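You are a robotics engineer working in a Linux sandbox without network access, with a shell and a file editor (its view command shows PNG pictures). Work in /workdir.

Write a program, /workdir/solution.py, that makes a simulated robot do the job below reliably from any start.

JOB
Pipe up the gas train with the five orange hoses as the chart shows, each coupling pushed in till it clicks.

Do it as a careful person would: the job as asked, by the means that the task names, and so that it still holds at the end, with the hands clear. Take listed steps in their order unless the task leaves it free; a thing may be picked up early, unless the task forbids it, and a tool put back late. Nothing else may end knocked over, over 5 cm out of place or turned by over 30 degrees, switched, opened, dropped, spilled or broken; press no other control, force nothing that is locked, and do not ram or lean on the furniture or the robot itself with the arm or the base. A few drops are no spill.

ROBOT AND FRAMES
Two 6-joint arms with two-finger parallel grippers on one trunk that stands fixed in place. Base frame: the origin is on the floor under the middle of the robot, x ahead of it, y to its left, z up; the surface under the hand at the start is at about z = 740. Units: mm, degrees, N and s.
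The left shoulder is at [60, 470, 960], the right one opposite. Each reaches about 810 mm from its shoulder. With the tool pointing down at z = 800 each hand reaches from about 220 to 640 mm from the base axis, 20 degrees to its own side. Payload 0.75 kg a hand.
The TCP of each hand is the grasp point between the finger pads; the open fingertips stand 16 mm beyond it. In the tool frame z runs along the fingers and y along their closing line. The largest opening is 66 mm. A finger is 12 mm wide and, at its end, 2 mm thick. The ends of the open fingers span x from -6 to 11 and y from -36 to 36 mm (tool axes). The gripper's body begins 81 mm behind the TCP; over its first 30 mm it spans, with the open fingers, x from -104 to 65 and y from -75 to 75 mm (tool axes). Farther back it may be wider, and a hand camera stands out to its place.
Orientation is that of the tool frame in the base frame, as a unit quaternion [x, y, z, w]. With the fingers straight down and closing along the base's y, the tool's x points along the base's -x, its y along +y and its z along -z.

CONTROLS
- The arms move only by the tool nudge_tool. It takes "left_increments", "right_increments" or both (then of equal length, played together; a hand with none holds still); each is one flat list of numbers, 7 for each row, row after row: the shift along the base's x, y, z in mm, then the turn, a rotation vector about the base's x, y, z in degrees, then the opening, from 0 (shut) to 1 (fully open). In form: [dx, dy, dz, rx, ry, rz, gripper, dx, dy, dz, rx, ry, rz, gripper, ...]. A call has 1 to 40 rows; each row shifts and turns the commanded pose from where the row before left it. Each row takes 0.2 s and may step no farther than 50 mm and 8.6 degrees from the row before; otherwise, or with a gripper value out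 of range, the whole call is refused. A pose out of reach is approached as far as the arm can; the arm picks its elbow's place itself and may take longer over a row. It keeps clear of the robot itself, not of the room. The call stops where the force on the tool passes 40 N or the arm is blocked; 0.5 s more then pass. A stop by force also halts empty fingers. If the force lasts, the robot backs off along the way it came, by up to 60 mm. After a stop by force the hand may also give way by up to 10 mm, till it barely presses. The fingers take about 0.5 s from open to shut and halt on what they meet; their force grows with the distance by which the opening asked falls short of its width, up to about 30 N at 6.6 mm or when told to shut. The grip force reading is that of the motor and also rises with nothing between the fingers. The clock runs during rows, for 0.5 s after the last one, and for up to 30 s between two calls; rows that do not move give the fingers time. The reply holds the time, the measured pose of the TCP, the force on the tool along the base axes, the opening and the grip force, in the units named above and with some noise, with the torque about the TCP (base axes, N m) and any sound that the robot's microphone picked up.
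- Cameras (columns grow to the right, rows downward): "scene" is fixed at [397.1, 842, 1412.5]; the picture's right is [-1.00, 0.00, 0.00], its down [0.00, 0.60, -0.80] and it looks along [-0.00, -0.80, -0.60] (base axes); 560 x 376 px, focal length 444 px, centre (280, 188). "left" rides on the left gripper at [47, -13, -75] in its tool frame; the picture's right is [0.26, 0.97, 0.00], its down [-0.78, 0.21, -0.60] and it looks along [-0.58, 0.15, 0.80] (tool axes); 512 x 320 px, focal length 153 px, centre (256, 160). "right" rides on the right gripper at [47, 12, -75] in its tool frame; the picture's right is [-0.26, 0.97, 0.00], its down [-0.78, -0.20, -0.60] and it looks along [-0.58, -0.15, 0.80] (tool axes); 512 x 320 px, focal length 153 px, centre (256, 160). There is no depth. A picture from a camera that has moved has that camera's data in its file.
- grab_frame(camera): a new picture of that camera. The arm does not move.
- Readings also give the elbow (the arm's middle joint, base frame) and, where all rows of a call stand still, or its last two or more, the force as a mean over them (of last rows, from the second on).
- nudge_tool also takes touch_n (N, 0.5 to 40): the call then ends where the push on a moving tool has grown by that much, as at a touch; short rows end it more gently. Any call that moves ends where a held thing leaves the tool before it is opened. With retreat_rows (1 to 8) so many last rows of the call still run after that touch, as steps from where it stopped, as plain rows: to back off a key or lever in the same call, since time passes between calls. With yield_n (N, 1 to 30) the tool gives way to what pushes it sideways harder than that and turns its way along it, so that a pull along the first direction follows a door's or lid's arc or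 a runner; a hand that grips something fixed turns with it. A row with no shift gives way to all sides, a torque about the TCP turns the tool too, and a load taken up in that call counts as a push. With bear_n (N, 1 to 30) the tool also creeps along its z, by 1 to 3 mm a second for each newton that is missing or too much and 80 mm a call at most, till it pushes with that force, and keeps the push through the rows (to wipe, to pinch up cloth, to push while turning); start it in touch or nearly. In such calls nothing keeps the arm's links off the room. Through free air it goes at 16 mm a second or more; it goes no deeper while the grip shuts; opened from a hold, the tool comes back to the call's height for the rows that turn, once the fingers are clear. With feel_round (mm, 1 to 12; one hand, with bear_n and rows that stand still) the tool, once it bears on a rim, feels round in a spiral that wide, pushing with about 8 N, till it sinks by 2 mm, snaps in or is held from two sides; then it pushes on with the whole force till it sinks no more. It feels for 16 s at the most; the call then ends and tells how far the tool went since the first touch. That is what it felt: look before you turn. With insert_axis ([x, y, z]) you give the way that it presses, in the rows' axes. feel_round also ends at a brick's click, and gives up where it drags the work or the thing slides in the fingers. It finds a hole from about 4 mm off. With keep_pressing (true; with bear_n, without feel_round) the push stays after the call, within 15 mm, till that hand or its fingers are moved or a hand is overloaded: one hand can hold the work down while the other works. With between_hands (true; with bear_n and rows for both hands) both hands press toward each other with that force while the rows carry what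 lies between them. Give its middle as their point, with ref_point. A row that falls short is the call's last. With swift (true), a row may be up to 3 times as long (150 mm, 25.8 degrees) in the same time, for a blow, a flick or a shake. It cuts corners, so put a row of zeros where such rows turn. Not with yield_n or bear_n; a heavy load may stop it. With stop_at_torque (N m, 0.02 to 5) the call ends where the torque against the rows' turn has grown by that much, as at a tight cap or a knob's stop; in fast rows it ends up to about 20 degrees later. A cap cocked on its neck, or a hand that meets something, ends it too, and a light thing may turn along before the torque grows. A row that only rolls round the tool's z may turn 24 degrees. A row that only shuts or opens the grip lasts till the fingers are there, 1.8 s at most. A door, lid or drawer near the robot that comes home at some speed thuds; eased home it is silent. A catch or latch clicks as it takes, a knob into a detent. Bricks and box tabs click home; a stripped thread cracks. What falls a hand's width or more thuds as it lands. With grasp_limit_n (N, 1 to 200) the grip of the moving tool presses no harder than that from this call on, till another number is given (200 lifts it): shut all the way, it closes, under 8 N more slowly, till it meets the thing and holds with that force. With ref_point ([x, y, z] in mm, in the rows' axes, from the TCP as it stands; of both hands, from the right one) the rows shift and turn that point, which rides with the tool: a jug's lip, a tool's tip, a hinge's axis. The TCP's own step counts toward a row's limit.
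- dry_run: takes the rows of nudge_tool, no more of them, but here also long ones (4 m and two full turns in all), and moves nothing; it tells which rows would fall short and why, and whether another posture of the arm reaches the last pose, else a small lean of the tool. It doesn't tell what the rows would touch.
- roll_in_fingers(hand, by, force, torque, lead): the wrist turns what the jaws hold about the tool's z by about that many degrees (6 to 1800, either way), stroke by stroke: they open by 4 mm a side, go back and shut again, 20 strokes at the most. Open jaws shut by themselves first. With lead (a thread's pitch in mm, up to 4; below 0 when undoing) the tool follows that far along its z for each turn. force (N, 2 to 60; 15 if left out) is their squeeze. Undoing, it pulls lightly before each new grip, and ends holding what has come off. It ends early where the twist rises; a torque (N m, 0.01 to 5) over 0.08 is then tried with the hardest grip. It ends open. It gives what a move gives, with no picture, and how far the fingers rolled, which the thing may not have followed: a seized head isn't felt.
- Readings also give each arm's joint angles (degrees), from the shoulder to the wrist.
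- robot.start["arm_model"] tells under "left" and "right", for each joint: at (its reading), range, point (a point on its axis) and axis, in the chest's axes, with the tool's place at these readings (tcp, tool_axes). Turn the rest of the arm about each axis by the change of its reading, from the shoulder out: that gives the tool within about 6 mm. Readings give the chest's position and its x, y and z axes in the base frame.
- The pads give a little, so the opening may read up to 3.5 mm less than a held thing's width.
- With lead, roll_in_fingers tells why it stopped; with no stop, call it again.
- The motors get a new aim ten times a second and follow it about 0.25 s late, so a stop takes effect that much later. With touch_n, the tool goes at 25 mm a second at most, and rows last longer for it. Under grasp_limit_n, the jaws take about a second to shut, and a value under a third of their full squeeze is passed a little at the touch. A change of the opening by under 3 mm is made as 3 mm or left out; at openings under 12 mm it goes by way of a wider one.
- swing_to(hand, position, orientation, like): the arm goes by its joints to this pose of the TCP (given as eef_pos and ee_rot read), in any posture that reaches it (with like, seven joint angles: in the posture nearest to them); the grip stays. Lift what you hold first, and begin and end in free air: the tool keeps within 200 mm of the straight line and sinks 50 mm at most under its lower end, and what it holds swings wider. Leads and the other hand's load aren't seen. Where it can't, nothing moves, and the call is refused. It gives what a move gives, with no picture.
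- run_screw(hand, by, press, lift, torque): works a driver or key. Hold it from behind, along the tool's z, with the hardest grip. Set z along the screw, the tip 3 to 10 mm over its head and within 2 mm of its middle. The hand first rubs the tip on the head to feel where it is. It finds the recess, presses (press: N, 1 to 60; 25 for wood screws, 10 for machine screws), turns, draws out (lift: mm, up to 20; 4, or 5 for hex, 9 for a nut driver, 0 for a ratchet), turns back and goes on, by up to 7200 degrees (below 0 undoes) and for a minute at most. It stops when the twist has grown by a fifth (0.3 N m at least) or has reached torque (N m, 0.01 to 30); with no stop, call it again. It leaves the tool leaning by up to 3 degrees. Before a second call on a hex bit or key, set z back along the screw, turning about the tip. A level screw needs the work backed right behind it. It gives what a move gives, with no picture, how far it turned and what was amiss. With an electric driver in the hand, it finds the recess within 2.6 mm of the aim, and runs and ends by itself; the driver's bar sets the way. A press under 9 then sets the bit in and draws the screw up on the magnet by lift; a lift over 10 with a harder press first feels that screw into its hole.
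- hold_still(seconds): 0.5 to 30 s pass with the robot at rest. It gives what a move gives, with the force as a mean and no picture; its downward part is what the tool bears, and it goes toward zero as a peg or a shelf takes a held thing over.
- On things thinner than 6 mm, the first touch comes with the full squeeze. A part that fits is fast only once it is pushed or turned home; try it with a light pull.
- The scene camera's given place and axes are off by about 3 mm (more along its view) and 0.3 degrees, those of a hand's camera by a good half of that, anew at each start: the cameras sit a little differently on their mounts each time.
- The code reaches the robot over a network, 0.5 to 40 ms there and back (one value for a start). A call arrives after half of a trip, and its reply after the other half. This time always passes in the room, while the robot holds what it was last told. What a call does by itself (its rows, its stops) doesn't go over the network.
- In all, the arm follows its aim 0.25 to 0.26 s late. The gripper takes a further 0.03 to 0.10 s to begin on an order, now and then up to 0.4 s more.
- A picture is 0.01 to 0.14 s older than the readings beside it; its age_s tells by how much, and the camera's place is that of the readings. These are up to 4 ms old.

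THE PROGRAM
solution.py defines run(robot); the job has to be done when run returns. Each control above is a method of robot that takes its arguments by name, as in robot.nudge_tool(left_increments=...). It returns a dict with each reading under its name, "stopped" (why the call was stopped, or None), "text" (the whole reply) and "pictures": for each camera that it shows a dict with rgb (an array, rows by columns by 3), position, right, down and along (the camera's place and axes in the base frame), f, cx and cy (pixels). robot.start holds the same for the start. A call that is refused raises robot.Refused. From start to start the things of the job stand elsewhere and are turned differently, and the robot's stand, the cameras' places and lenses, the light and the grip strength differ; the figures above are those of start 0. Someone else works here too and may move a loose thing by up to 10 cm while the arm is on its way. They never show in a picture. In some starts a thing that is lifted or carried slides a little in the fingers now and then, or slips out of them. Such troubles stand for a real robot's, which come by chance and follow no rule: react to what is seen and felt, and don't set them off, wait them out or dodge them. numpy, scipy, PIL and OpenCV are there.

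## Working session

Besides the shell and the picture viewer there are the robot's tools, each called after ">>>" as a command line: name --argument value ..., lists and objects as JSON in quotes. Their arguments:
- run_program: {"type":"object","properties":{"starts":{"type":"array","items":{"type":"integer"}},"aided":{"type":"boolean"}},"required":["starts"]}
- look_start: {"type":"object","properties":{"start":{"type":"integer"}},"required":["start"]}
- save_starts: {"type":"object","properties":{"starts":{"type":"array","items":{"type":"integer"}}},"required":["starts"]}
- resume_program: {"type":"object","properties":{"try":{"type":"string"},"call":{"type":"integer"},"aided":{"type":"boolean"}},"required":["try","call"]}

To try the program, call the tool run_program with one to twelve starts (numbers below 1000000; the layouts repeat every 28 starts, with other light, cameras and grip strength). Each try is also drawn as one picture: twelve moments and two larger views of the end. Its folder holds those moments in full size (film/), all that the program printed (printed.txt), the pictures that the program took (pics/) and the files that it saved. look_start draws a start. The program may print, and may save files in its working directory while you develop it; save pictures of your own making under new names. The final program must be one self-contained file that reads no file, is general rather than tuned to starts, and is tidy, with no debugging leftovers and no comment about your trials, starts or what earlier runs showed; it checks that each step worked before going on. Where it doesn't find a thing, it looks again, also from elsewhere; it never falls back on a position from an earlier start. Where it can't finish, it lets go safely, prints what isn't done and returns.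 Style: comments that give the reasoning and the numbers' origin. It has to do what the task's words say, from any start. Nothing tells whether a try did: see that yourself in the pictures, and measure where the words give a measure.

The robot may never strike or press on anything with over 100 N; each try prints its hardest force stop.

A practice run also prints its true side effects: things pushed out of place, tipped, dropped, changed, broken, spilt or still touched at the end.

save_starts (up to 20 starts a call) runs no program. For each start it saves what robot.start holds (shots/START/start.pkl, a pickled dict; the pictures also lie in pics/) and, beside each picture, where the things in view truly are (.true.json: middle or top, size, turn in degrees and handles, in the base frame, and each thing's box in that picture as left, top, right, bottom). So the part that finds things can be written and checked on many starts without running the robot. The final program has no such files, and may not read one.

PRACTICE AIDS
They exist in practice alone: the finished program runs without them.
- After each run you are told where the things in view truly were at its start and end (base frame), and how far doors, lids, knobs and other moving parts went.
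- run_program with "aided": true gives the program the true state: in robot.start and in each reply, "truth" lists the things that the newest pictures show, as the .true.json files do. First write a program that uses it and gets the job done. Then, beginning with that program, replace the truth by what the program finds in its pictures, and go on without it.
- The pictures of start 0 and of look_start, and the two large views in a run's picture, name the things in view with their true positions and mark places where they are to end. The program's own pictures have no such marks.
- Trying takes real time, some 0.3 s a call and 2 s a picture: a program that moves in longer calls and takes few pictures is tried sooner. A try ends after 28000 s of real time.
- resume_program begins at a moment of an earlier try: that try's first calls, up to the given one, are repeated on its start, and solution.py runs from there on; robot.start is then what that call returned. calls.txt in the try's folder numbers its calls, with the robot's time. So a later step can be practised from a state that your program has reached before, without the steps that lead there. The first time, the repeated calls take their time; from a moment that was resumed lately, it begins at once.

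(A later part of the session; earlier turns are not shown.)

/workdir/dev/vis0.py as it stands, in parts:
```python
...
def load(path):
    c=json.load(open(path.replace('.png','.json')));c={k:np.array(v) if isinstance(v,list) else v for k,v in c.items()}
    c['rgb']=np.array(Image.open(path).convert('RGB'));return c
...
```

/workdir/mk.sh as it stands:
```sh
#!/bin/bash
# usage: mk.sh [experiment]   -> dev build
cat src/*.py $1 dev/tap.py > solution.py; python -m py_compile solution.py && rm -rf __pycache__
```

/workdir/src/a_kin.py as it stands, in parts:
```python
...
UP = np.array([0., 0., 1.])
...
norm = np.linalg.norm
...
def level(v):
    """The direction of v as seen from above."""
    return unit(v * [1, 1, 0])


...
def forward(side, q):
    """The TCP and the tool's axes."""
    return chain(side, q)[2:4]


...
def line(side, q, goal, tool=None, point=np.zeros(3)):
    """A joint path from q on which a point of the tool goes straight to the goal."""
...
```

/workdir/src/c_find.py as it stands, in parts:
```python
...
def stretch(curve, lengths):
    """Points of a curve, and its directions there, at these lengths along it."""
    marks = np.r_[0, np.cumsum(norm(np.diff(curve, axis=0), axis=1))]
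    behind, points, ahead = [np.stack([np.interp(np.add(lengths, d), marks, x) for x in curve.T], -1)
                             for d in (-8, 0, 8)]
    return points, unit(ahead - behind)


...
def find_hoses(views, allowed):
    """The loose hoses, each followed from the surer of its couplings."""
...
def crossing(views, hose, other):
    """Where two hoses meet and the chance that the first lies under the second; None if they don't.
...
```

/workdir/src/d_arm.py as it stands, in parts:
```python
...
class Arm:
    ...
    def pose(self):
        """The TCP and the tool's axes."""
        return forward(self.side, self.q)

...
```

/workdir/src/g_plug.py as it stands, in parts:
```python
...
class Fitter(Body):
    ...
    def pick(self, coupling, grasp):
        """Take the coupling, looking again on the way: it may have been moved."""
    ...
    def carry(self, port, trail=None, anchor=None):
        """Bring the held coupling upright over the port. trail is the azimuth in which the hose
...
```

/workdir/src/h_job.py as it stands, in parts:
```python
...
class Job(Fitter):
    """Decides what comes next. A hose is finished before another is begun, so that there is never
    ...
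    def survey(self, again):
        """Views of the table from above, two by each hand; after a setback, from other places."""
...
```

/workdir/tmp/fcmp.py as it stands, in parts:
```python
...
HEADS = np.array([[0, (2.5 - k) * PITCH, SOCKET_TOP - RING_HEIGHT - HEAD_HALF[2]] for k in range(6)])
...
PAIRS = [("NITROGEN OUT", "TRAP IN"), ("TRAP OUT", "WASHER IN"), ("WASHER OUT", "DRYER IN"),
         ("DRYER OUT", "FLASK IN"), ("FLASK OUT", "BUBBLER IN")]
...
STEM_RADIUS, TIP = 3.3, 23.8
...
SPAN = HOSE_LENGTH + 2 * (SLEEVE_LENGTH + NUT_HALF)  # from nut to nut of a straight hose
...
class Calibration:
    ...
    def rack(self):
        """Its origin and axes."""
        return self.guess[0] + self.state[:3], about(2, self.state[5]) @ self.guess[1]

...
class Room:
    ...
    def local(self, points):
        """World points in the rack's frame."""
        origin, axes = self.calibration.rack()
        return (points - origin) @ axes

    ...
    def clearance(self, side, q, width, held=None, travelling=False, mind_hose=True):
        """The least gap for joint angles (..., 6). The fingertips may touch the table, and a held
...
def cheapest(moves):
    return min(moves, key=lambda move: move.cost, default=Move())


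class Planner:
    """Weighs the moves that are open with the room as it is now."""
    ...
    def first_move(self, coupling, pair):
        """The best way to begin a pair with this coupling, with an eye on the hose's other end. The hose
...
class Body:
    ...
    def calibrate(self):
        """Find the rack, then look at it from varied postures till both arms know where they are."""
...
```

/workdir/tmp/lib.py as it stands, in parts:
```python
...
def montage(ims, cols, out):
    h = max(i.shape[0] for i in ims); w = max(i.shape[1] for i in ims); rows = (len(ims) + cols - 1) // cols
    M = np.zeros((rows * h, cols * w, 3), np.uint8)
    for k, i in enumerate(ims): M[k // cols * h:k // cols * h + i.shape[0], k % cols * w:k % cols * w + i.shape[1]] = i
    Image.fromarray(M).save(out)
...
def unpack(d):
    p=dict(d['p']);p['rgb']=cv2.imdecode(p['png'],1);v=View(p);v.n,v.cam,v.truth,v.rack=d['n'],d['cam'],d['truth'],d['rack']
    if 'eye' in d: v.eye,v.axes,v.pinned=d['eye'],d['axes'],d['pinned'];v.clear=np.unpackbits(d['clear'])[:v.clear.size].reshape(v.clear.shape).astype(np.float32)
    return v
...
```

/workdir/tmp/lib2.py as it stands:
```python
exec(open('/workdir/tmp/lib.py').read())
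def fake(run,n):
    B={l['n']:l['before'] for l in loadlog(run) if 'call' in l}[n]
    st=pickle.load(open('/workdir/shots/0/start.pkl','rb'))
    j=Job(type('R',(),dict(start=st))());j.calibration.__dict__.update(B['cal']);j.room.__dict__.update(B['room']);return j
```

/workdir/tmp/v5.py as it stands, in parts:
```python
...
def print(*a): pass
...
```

View /workdir/tmp/a.png

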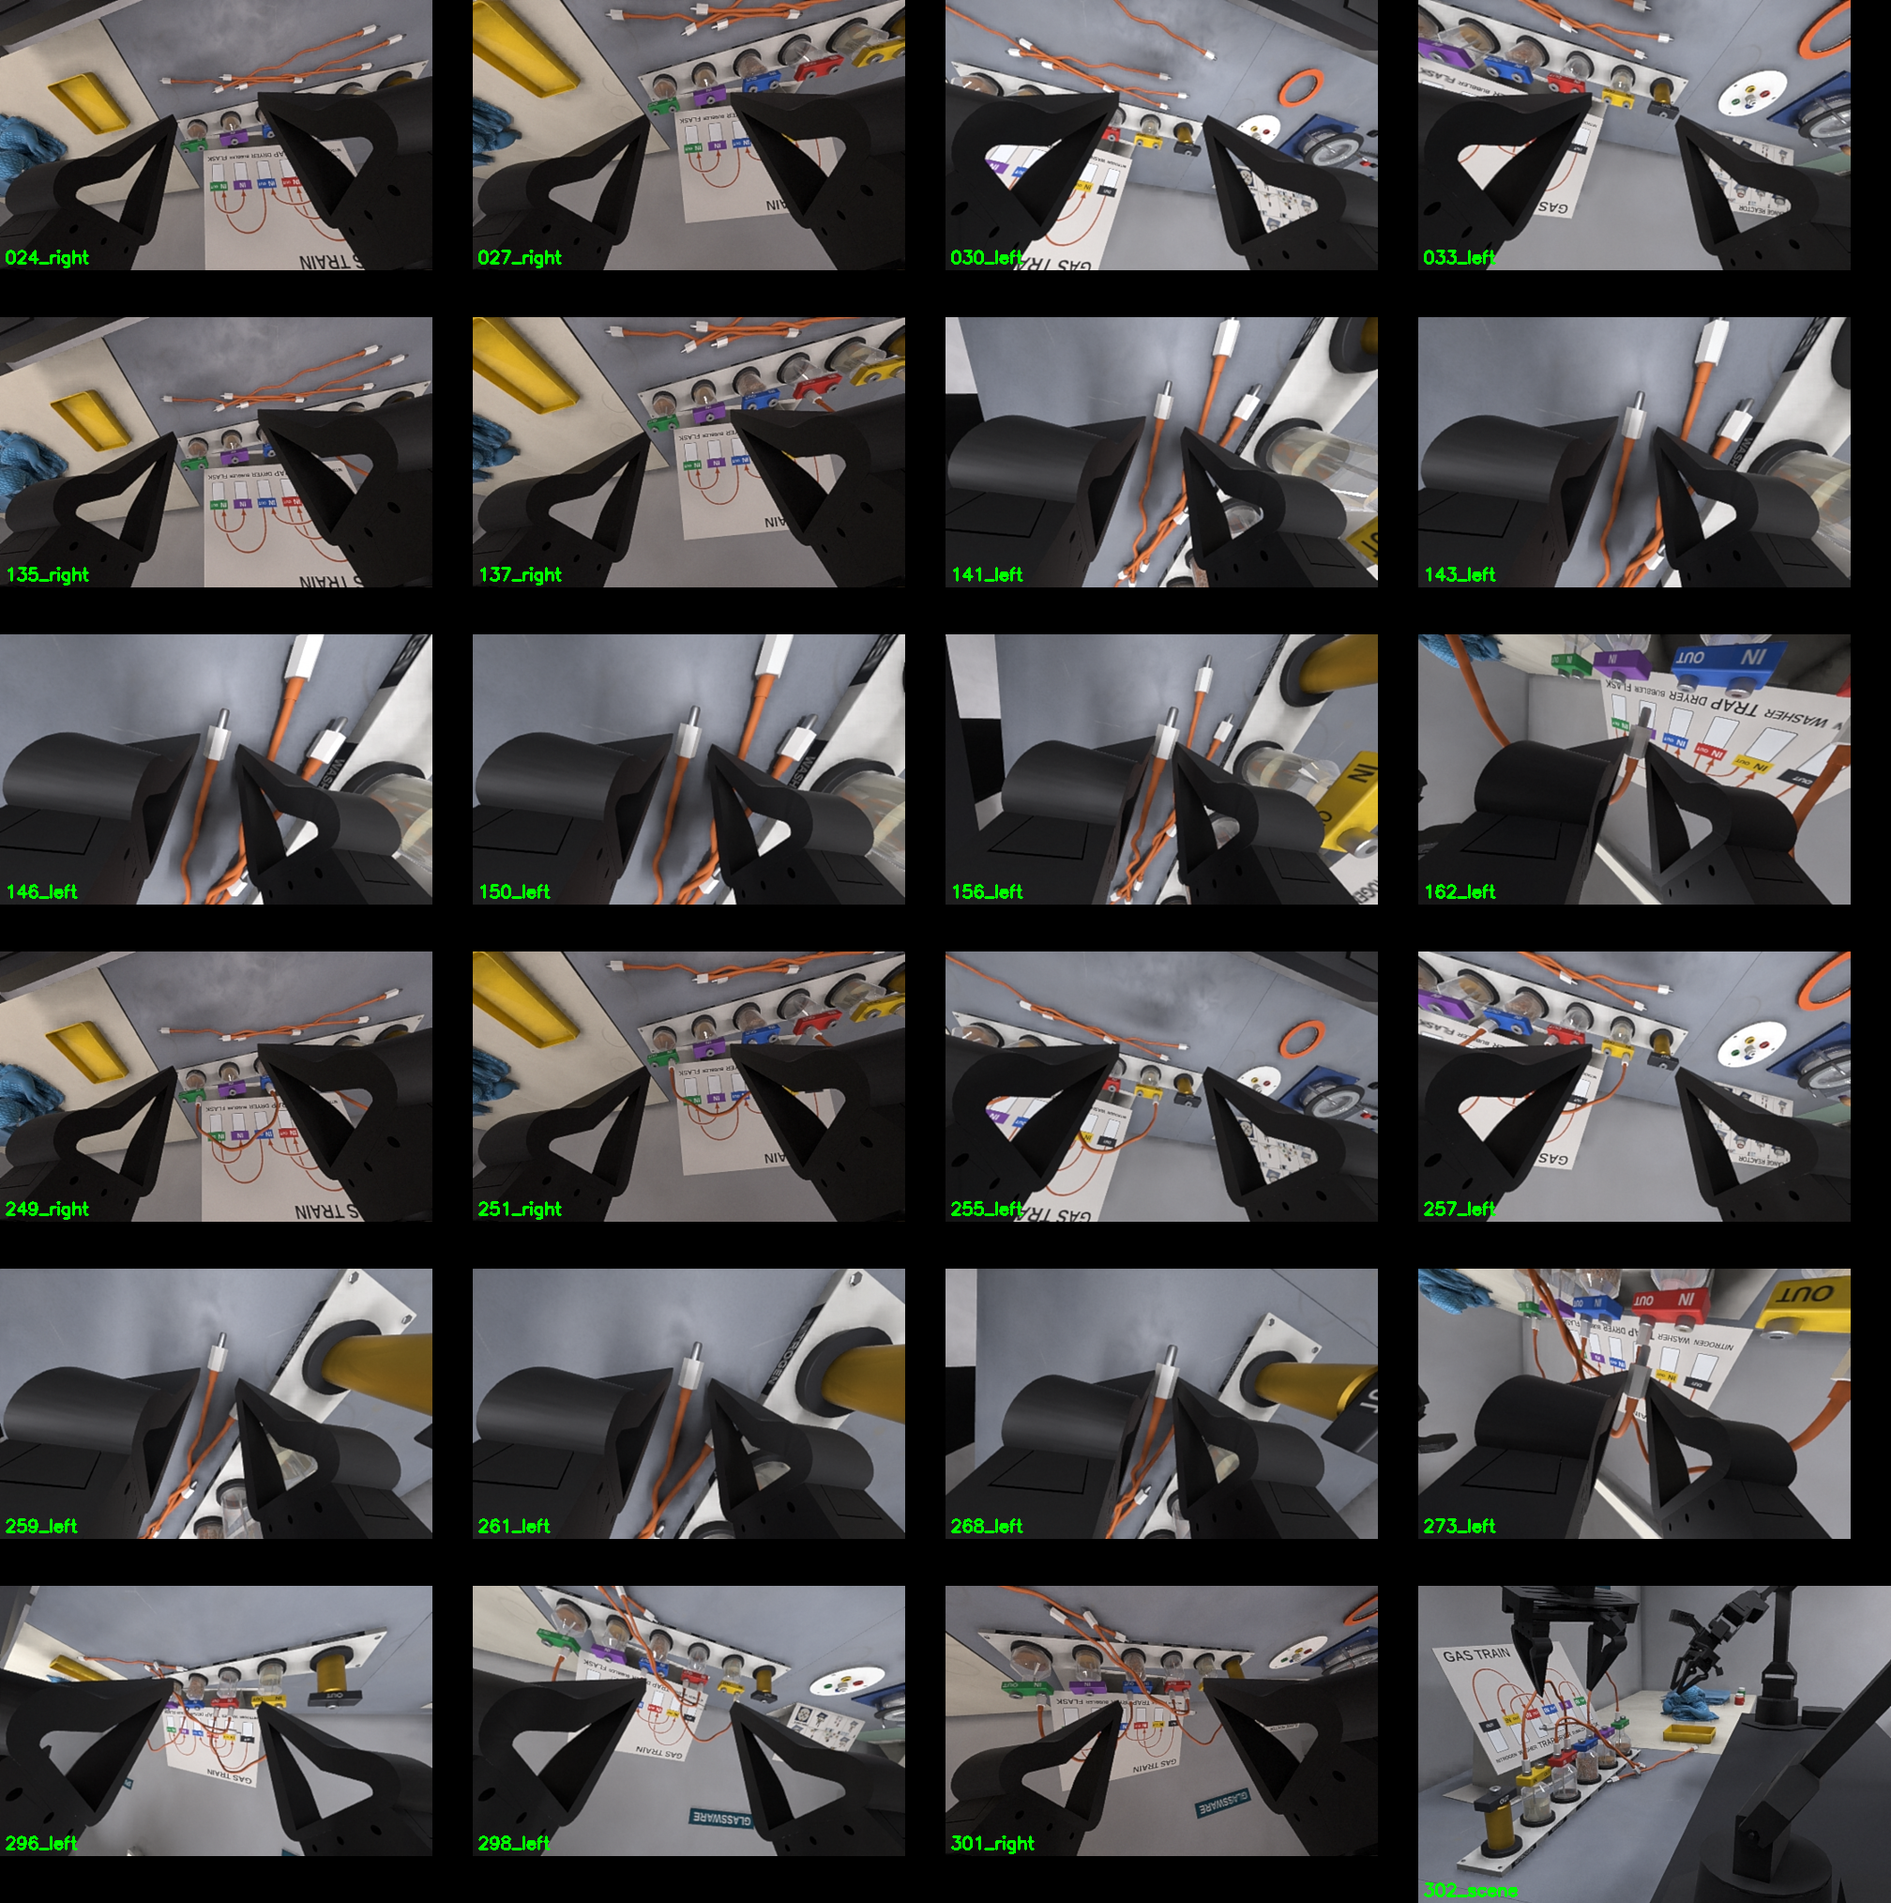

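```bash
cd /workdir && cat tmp/mksv.py; ls -la tmp/sv.pkl; tail -30 tmp/t45.py; grep -l "sv.pkl" tmp/*.py | tr '\n' ' '; python -c "import matplotlib; print(matplotlib.__version__)"
```

```text
exec(open('/workdir/tmp/lib.py').read())
import re
S=[]
for d in sorted(glob.glob('/workdir/runs/0[2-9]*_start*')):
    run=os.path.basename(d)
    if run<'023' or not os.path.exists(d+'/log.pkl'): continue
    V=packed_views(run);txt=open(d+'/out.txt').read()
    for k,n in enumerate(int(a) for a in re.findall(r'\[(\d+)\] found',txt)):
        vs=[v for v in V if v['n']<=n][-4:];H=true_hoses([v['truth'] for v in vs])
        H=[h for h in H if h['centre'][2]<850]
        for v in vs: v.pop('before',None)
        if H and k<4: S.append(dict(run=run,n=n,k=k,views=vs,hoses=H))
pickle.dump(S,open('/workdir/tmp/sv.pkl','wb'));print(len(S),[(s['run'][2:],s['k']) for s in S])
-rw-r--r-- 1 agent agent 100072681 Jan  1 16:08 tmp/sv.pkl
exec(open("/workdir/tmp/lib2.py").read())
import re
for d in sorted(glob.glob('/workdir/runs/02[5-7]_start*')):
    ns=[int(m[1]) for m in re.finditer(r'\[(\d+)\]\s+closed',open(d+'/out.txt').read())]
    L={l['n']:l for l in loadlog(d.split('/')[-1]) if 'call' in l}
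    W=[(L[n]['r'][s+'_grip_width'],L[n]['r'][s+'_finger_force']) for n in ns for s in [L[n]['before']['side']]]
    print(d.split('/')[-1],'sq %.0f'%np.median([w[1] for w in W]),*sorted(w[0] for w in W))
tmp/mksv.py tmp/t18.py tmp/t19.py tmp/t20.py tmp/t21.py tmp/t22.py tmp/t26.py tmp/t29.py tmp/t31.py tmp/t32.py Traceback (most recent call last):
  File "<string>", line 1, in <module>
    import matplotlib; print(matplotlib.__version__)
    ^^^^^^^^^^^^^^^^^
ModuleNotFoundError: No module named 'matplotlib'
```

```bash
cd /workdir && cat > tmp/w1.py <<'E'
exec(open('/workdir/tmp/lib2.py').read())
S=pickle.load(open('tmp/sv.pkl','rb'))
done={}
for s in S:
    lay=int(s['run'].split('start')[1])%28
    if s['k']==0 and lay not in done: done[lay]=s
print(sorted(done))
ims=[]
R={}
for lay in sorted(done):
    s=done[lay];V=[unpack(v) for v in s['views']]
    j=fake(s['run'],s['n'])
    H=find_hoses(V,j.on_bench);R[lay]=[(h.curve,len(h.ends),h.quality) for h in H]
    im=np.full((230,480,3),255,np.uint8)
    P=lambda p:(int(240-p[1]*.4),int(230-(p[0]-100)*.42))
    o,a=j.calibration.rack()
    for h in HEADS: cv2.circle(im,P(o+a@h),11,(120,120,120),1)
    cv2.line(im,P([185,600]),P([185,-600]),(0,0,0),1)
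    for k,h in enumerate(H):
        col=[(255,0,0),(0,160,0),(0,0,255),(200,120,0),(160,0,160),(0,170,170),(0,0,0)][k%7]
        cv2.polylines(im,[np.array([P(p) for p in h.curve])],False,col,2 if h.quality>.65 else 1)
        for c in h.ends: cv2.circle(im,P(c.centre),4,col,-1)
    cv2.putText(im,str(lay),(5,20),0,.7,(0,0,0),2);cv2.rectangle(im,(0,0),(479,229),(0,0,0),1)
    ims.append(im)
montage(ims,4,'tmp/a.png');pickle.dump(R,open('tmp/lay.pkl','wb'))
E
time python tmp/w1.py
```

```text
[0, 2, 3, 6, 7, 8, 9, 10, 11, 12, 13, 14, 15, 16, 17, 18, 19, 20, 21, 22, 23, 24, 25, 26]
real	2m4.454s
user	1m59.439s
sys	0m1.659s
```

View /workdir/tmp/a.png

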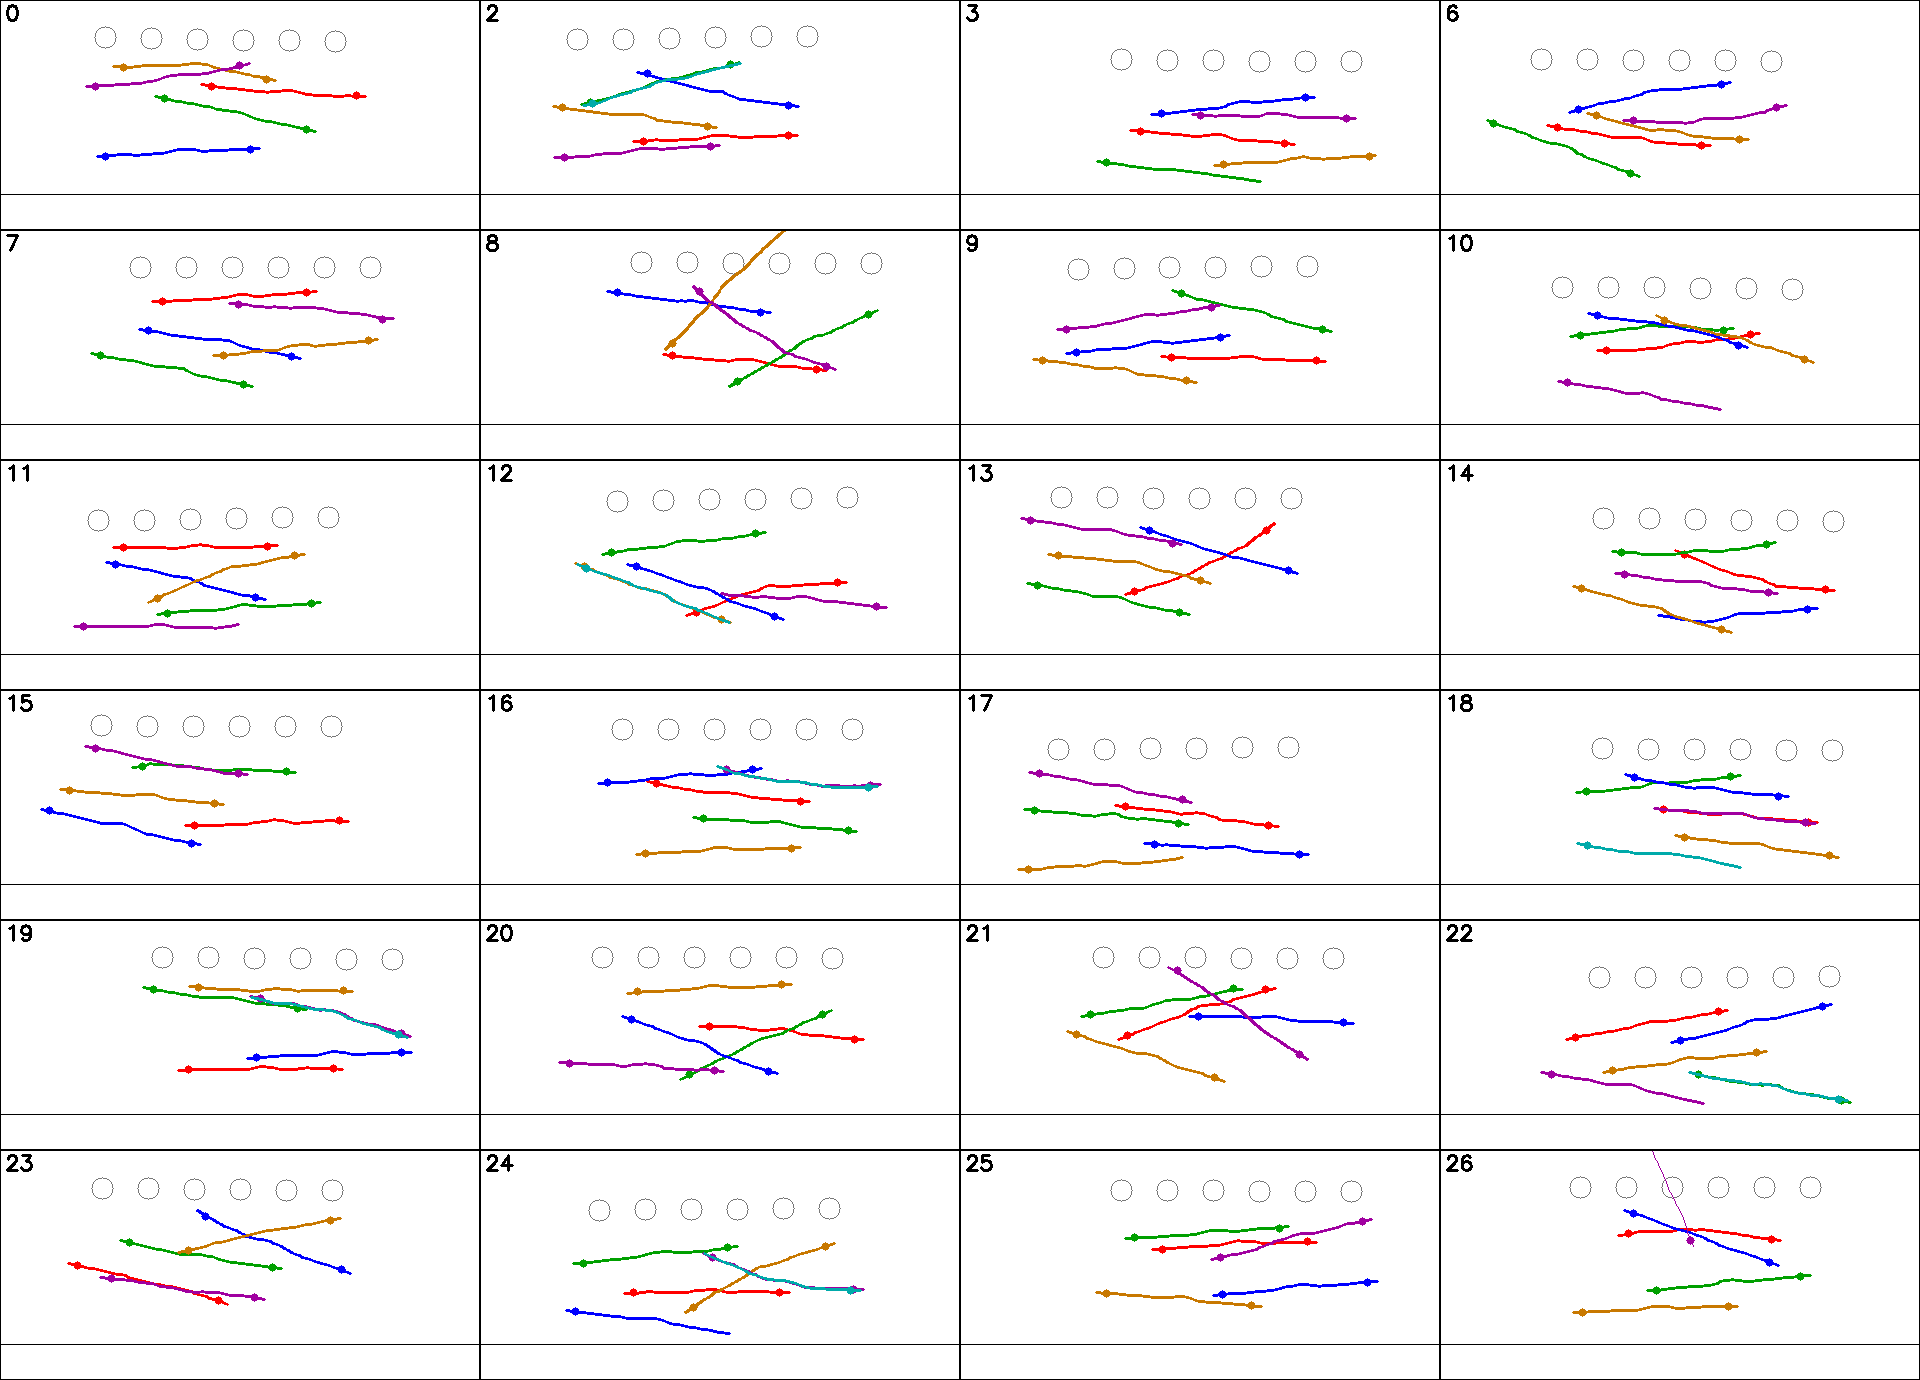

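```bash
cd /workdir && cp -r src bak_037 && cat > dev/e42.py <<'E'

VARIANT = @V@
def touching(c, hose, other):
    lengths = np.arange(0, SPAN + 2 * TIP, 4.)
    curve = hose.curve if c is hose.ends[0] else hose.curve[::-1]
    p, o = stretch(curve, lengths)[0], stretch(other.curve, lengths)[0]
    near = norm(p[:, None, :2] - o[:, :2], axis=2) < 9
    return (lengths[near.any(1)], lengths[near.any(0)]) if near.any() else None
def run(robot):
    job = Job(robot); job.calibrate()
    views = job.survey(False); hoses = find_hoses(views, job.on_bench)
    opts = []
    for h in hoses:
        for o in hoses:
            if o is h or o.quality < .65 or h.quality < .65: continue
            for c in h.ends:
                t = touching(c, h, o)
                if t is None or len(t[0]) > 70: continue
                under = (crossing(views, h, o) or (0, .5))[1]
                if t[0][0] < 60: continue
                opts.append((under - t[0][0] / 600 - abs(t[1].mean() - 205) / 600 + len(t[0]) / 100, under, t, c))
    planner = Planner(job.room)
    for sc, under, t, c in sorted(opts, key=lambda o: -o[0]):
        move = cheapest(planner.first_move(c, pair) for pair in PAIRS)
        if move.grasp is not None: break
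    _bi.print('pick', c.centre, 'under %.2f' % under, 'own', t[0][[0, -1]], 'other', t[1][[0, -1]], move.port, move.grasp.side)
    job.pick(move.coupling, move.grasp)
    arm = job.arm
    if VARIANT == 1:
        tcp, tool = arm.pose(); along = job.calibration.rack()[1][:, 1]; way = level(tool @ job.held.axis)
        if way @ job.calibration.rack()[1][:, 0] > 0 and job.room.local(tcp)[0] > -200: way = along * np.sign(way @ along)
        for d in np.array([1, .8, .6, .4, .2]) * np.clip(320 - t[0][0], 0, 260):
            goal = tcp + way * d + UP * 40
            path = line(arm.side, arm.q, goal)
            if norm(forward(arm.side, path[-1])[0] - goal) < 3 and job.room.clearance(arm.side, path[-1], arm.width, job.held, True) > 0:
                _bi.print('draw', d, arm.move(tcp + UP * 15, pace=15.), arm.move(goal, pace=25.)); break
    job.carry(move.port, move.trail, None)
    robot.hold_still(seconds=1.5)
    T = {}
    for cam in ('scene', 'left', 'right'):
        for t in robot.grab_frame(camera=cam)['truth']:
            if t['name'] == 'hose coupling': T[tuple(np.round(t['centre']))] = t
    _bi.print('heights', sorted(round(k[2] - 740) for k in T))
    robot.grab_frame(camera='scene')
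E
sed 's/@V@/0/' dev/e42.py > dev/e42a.py && ./mk.sh dev/e42a.py
```

```text
(no output)
```

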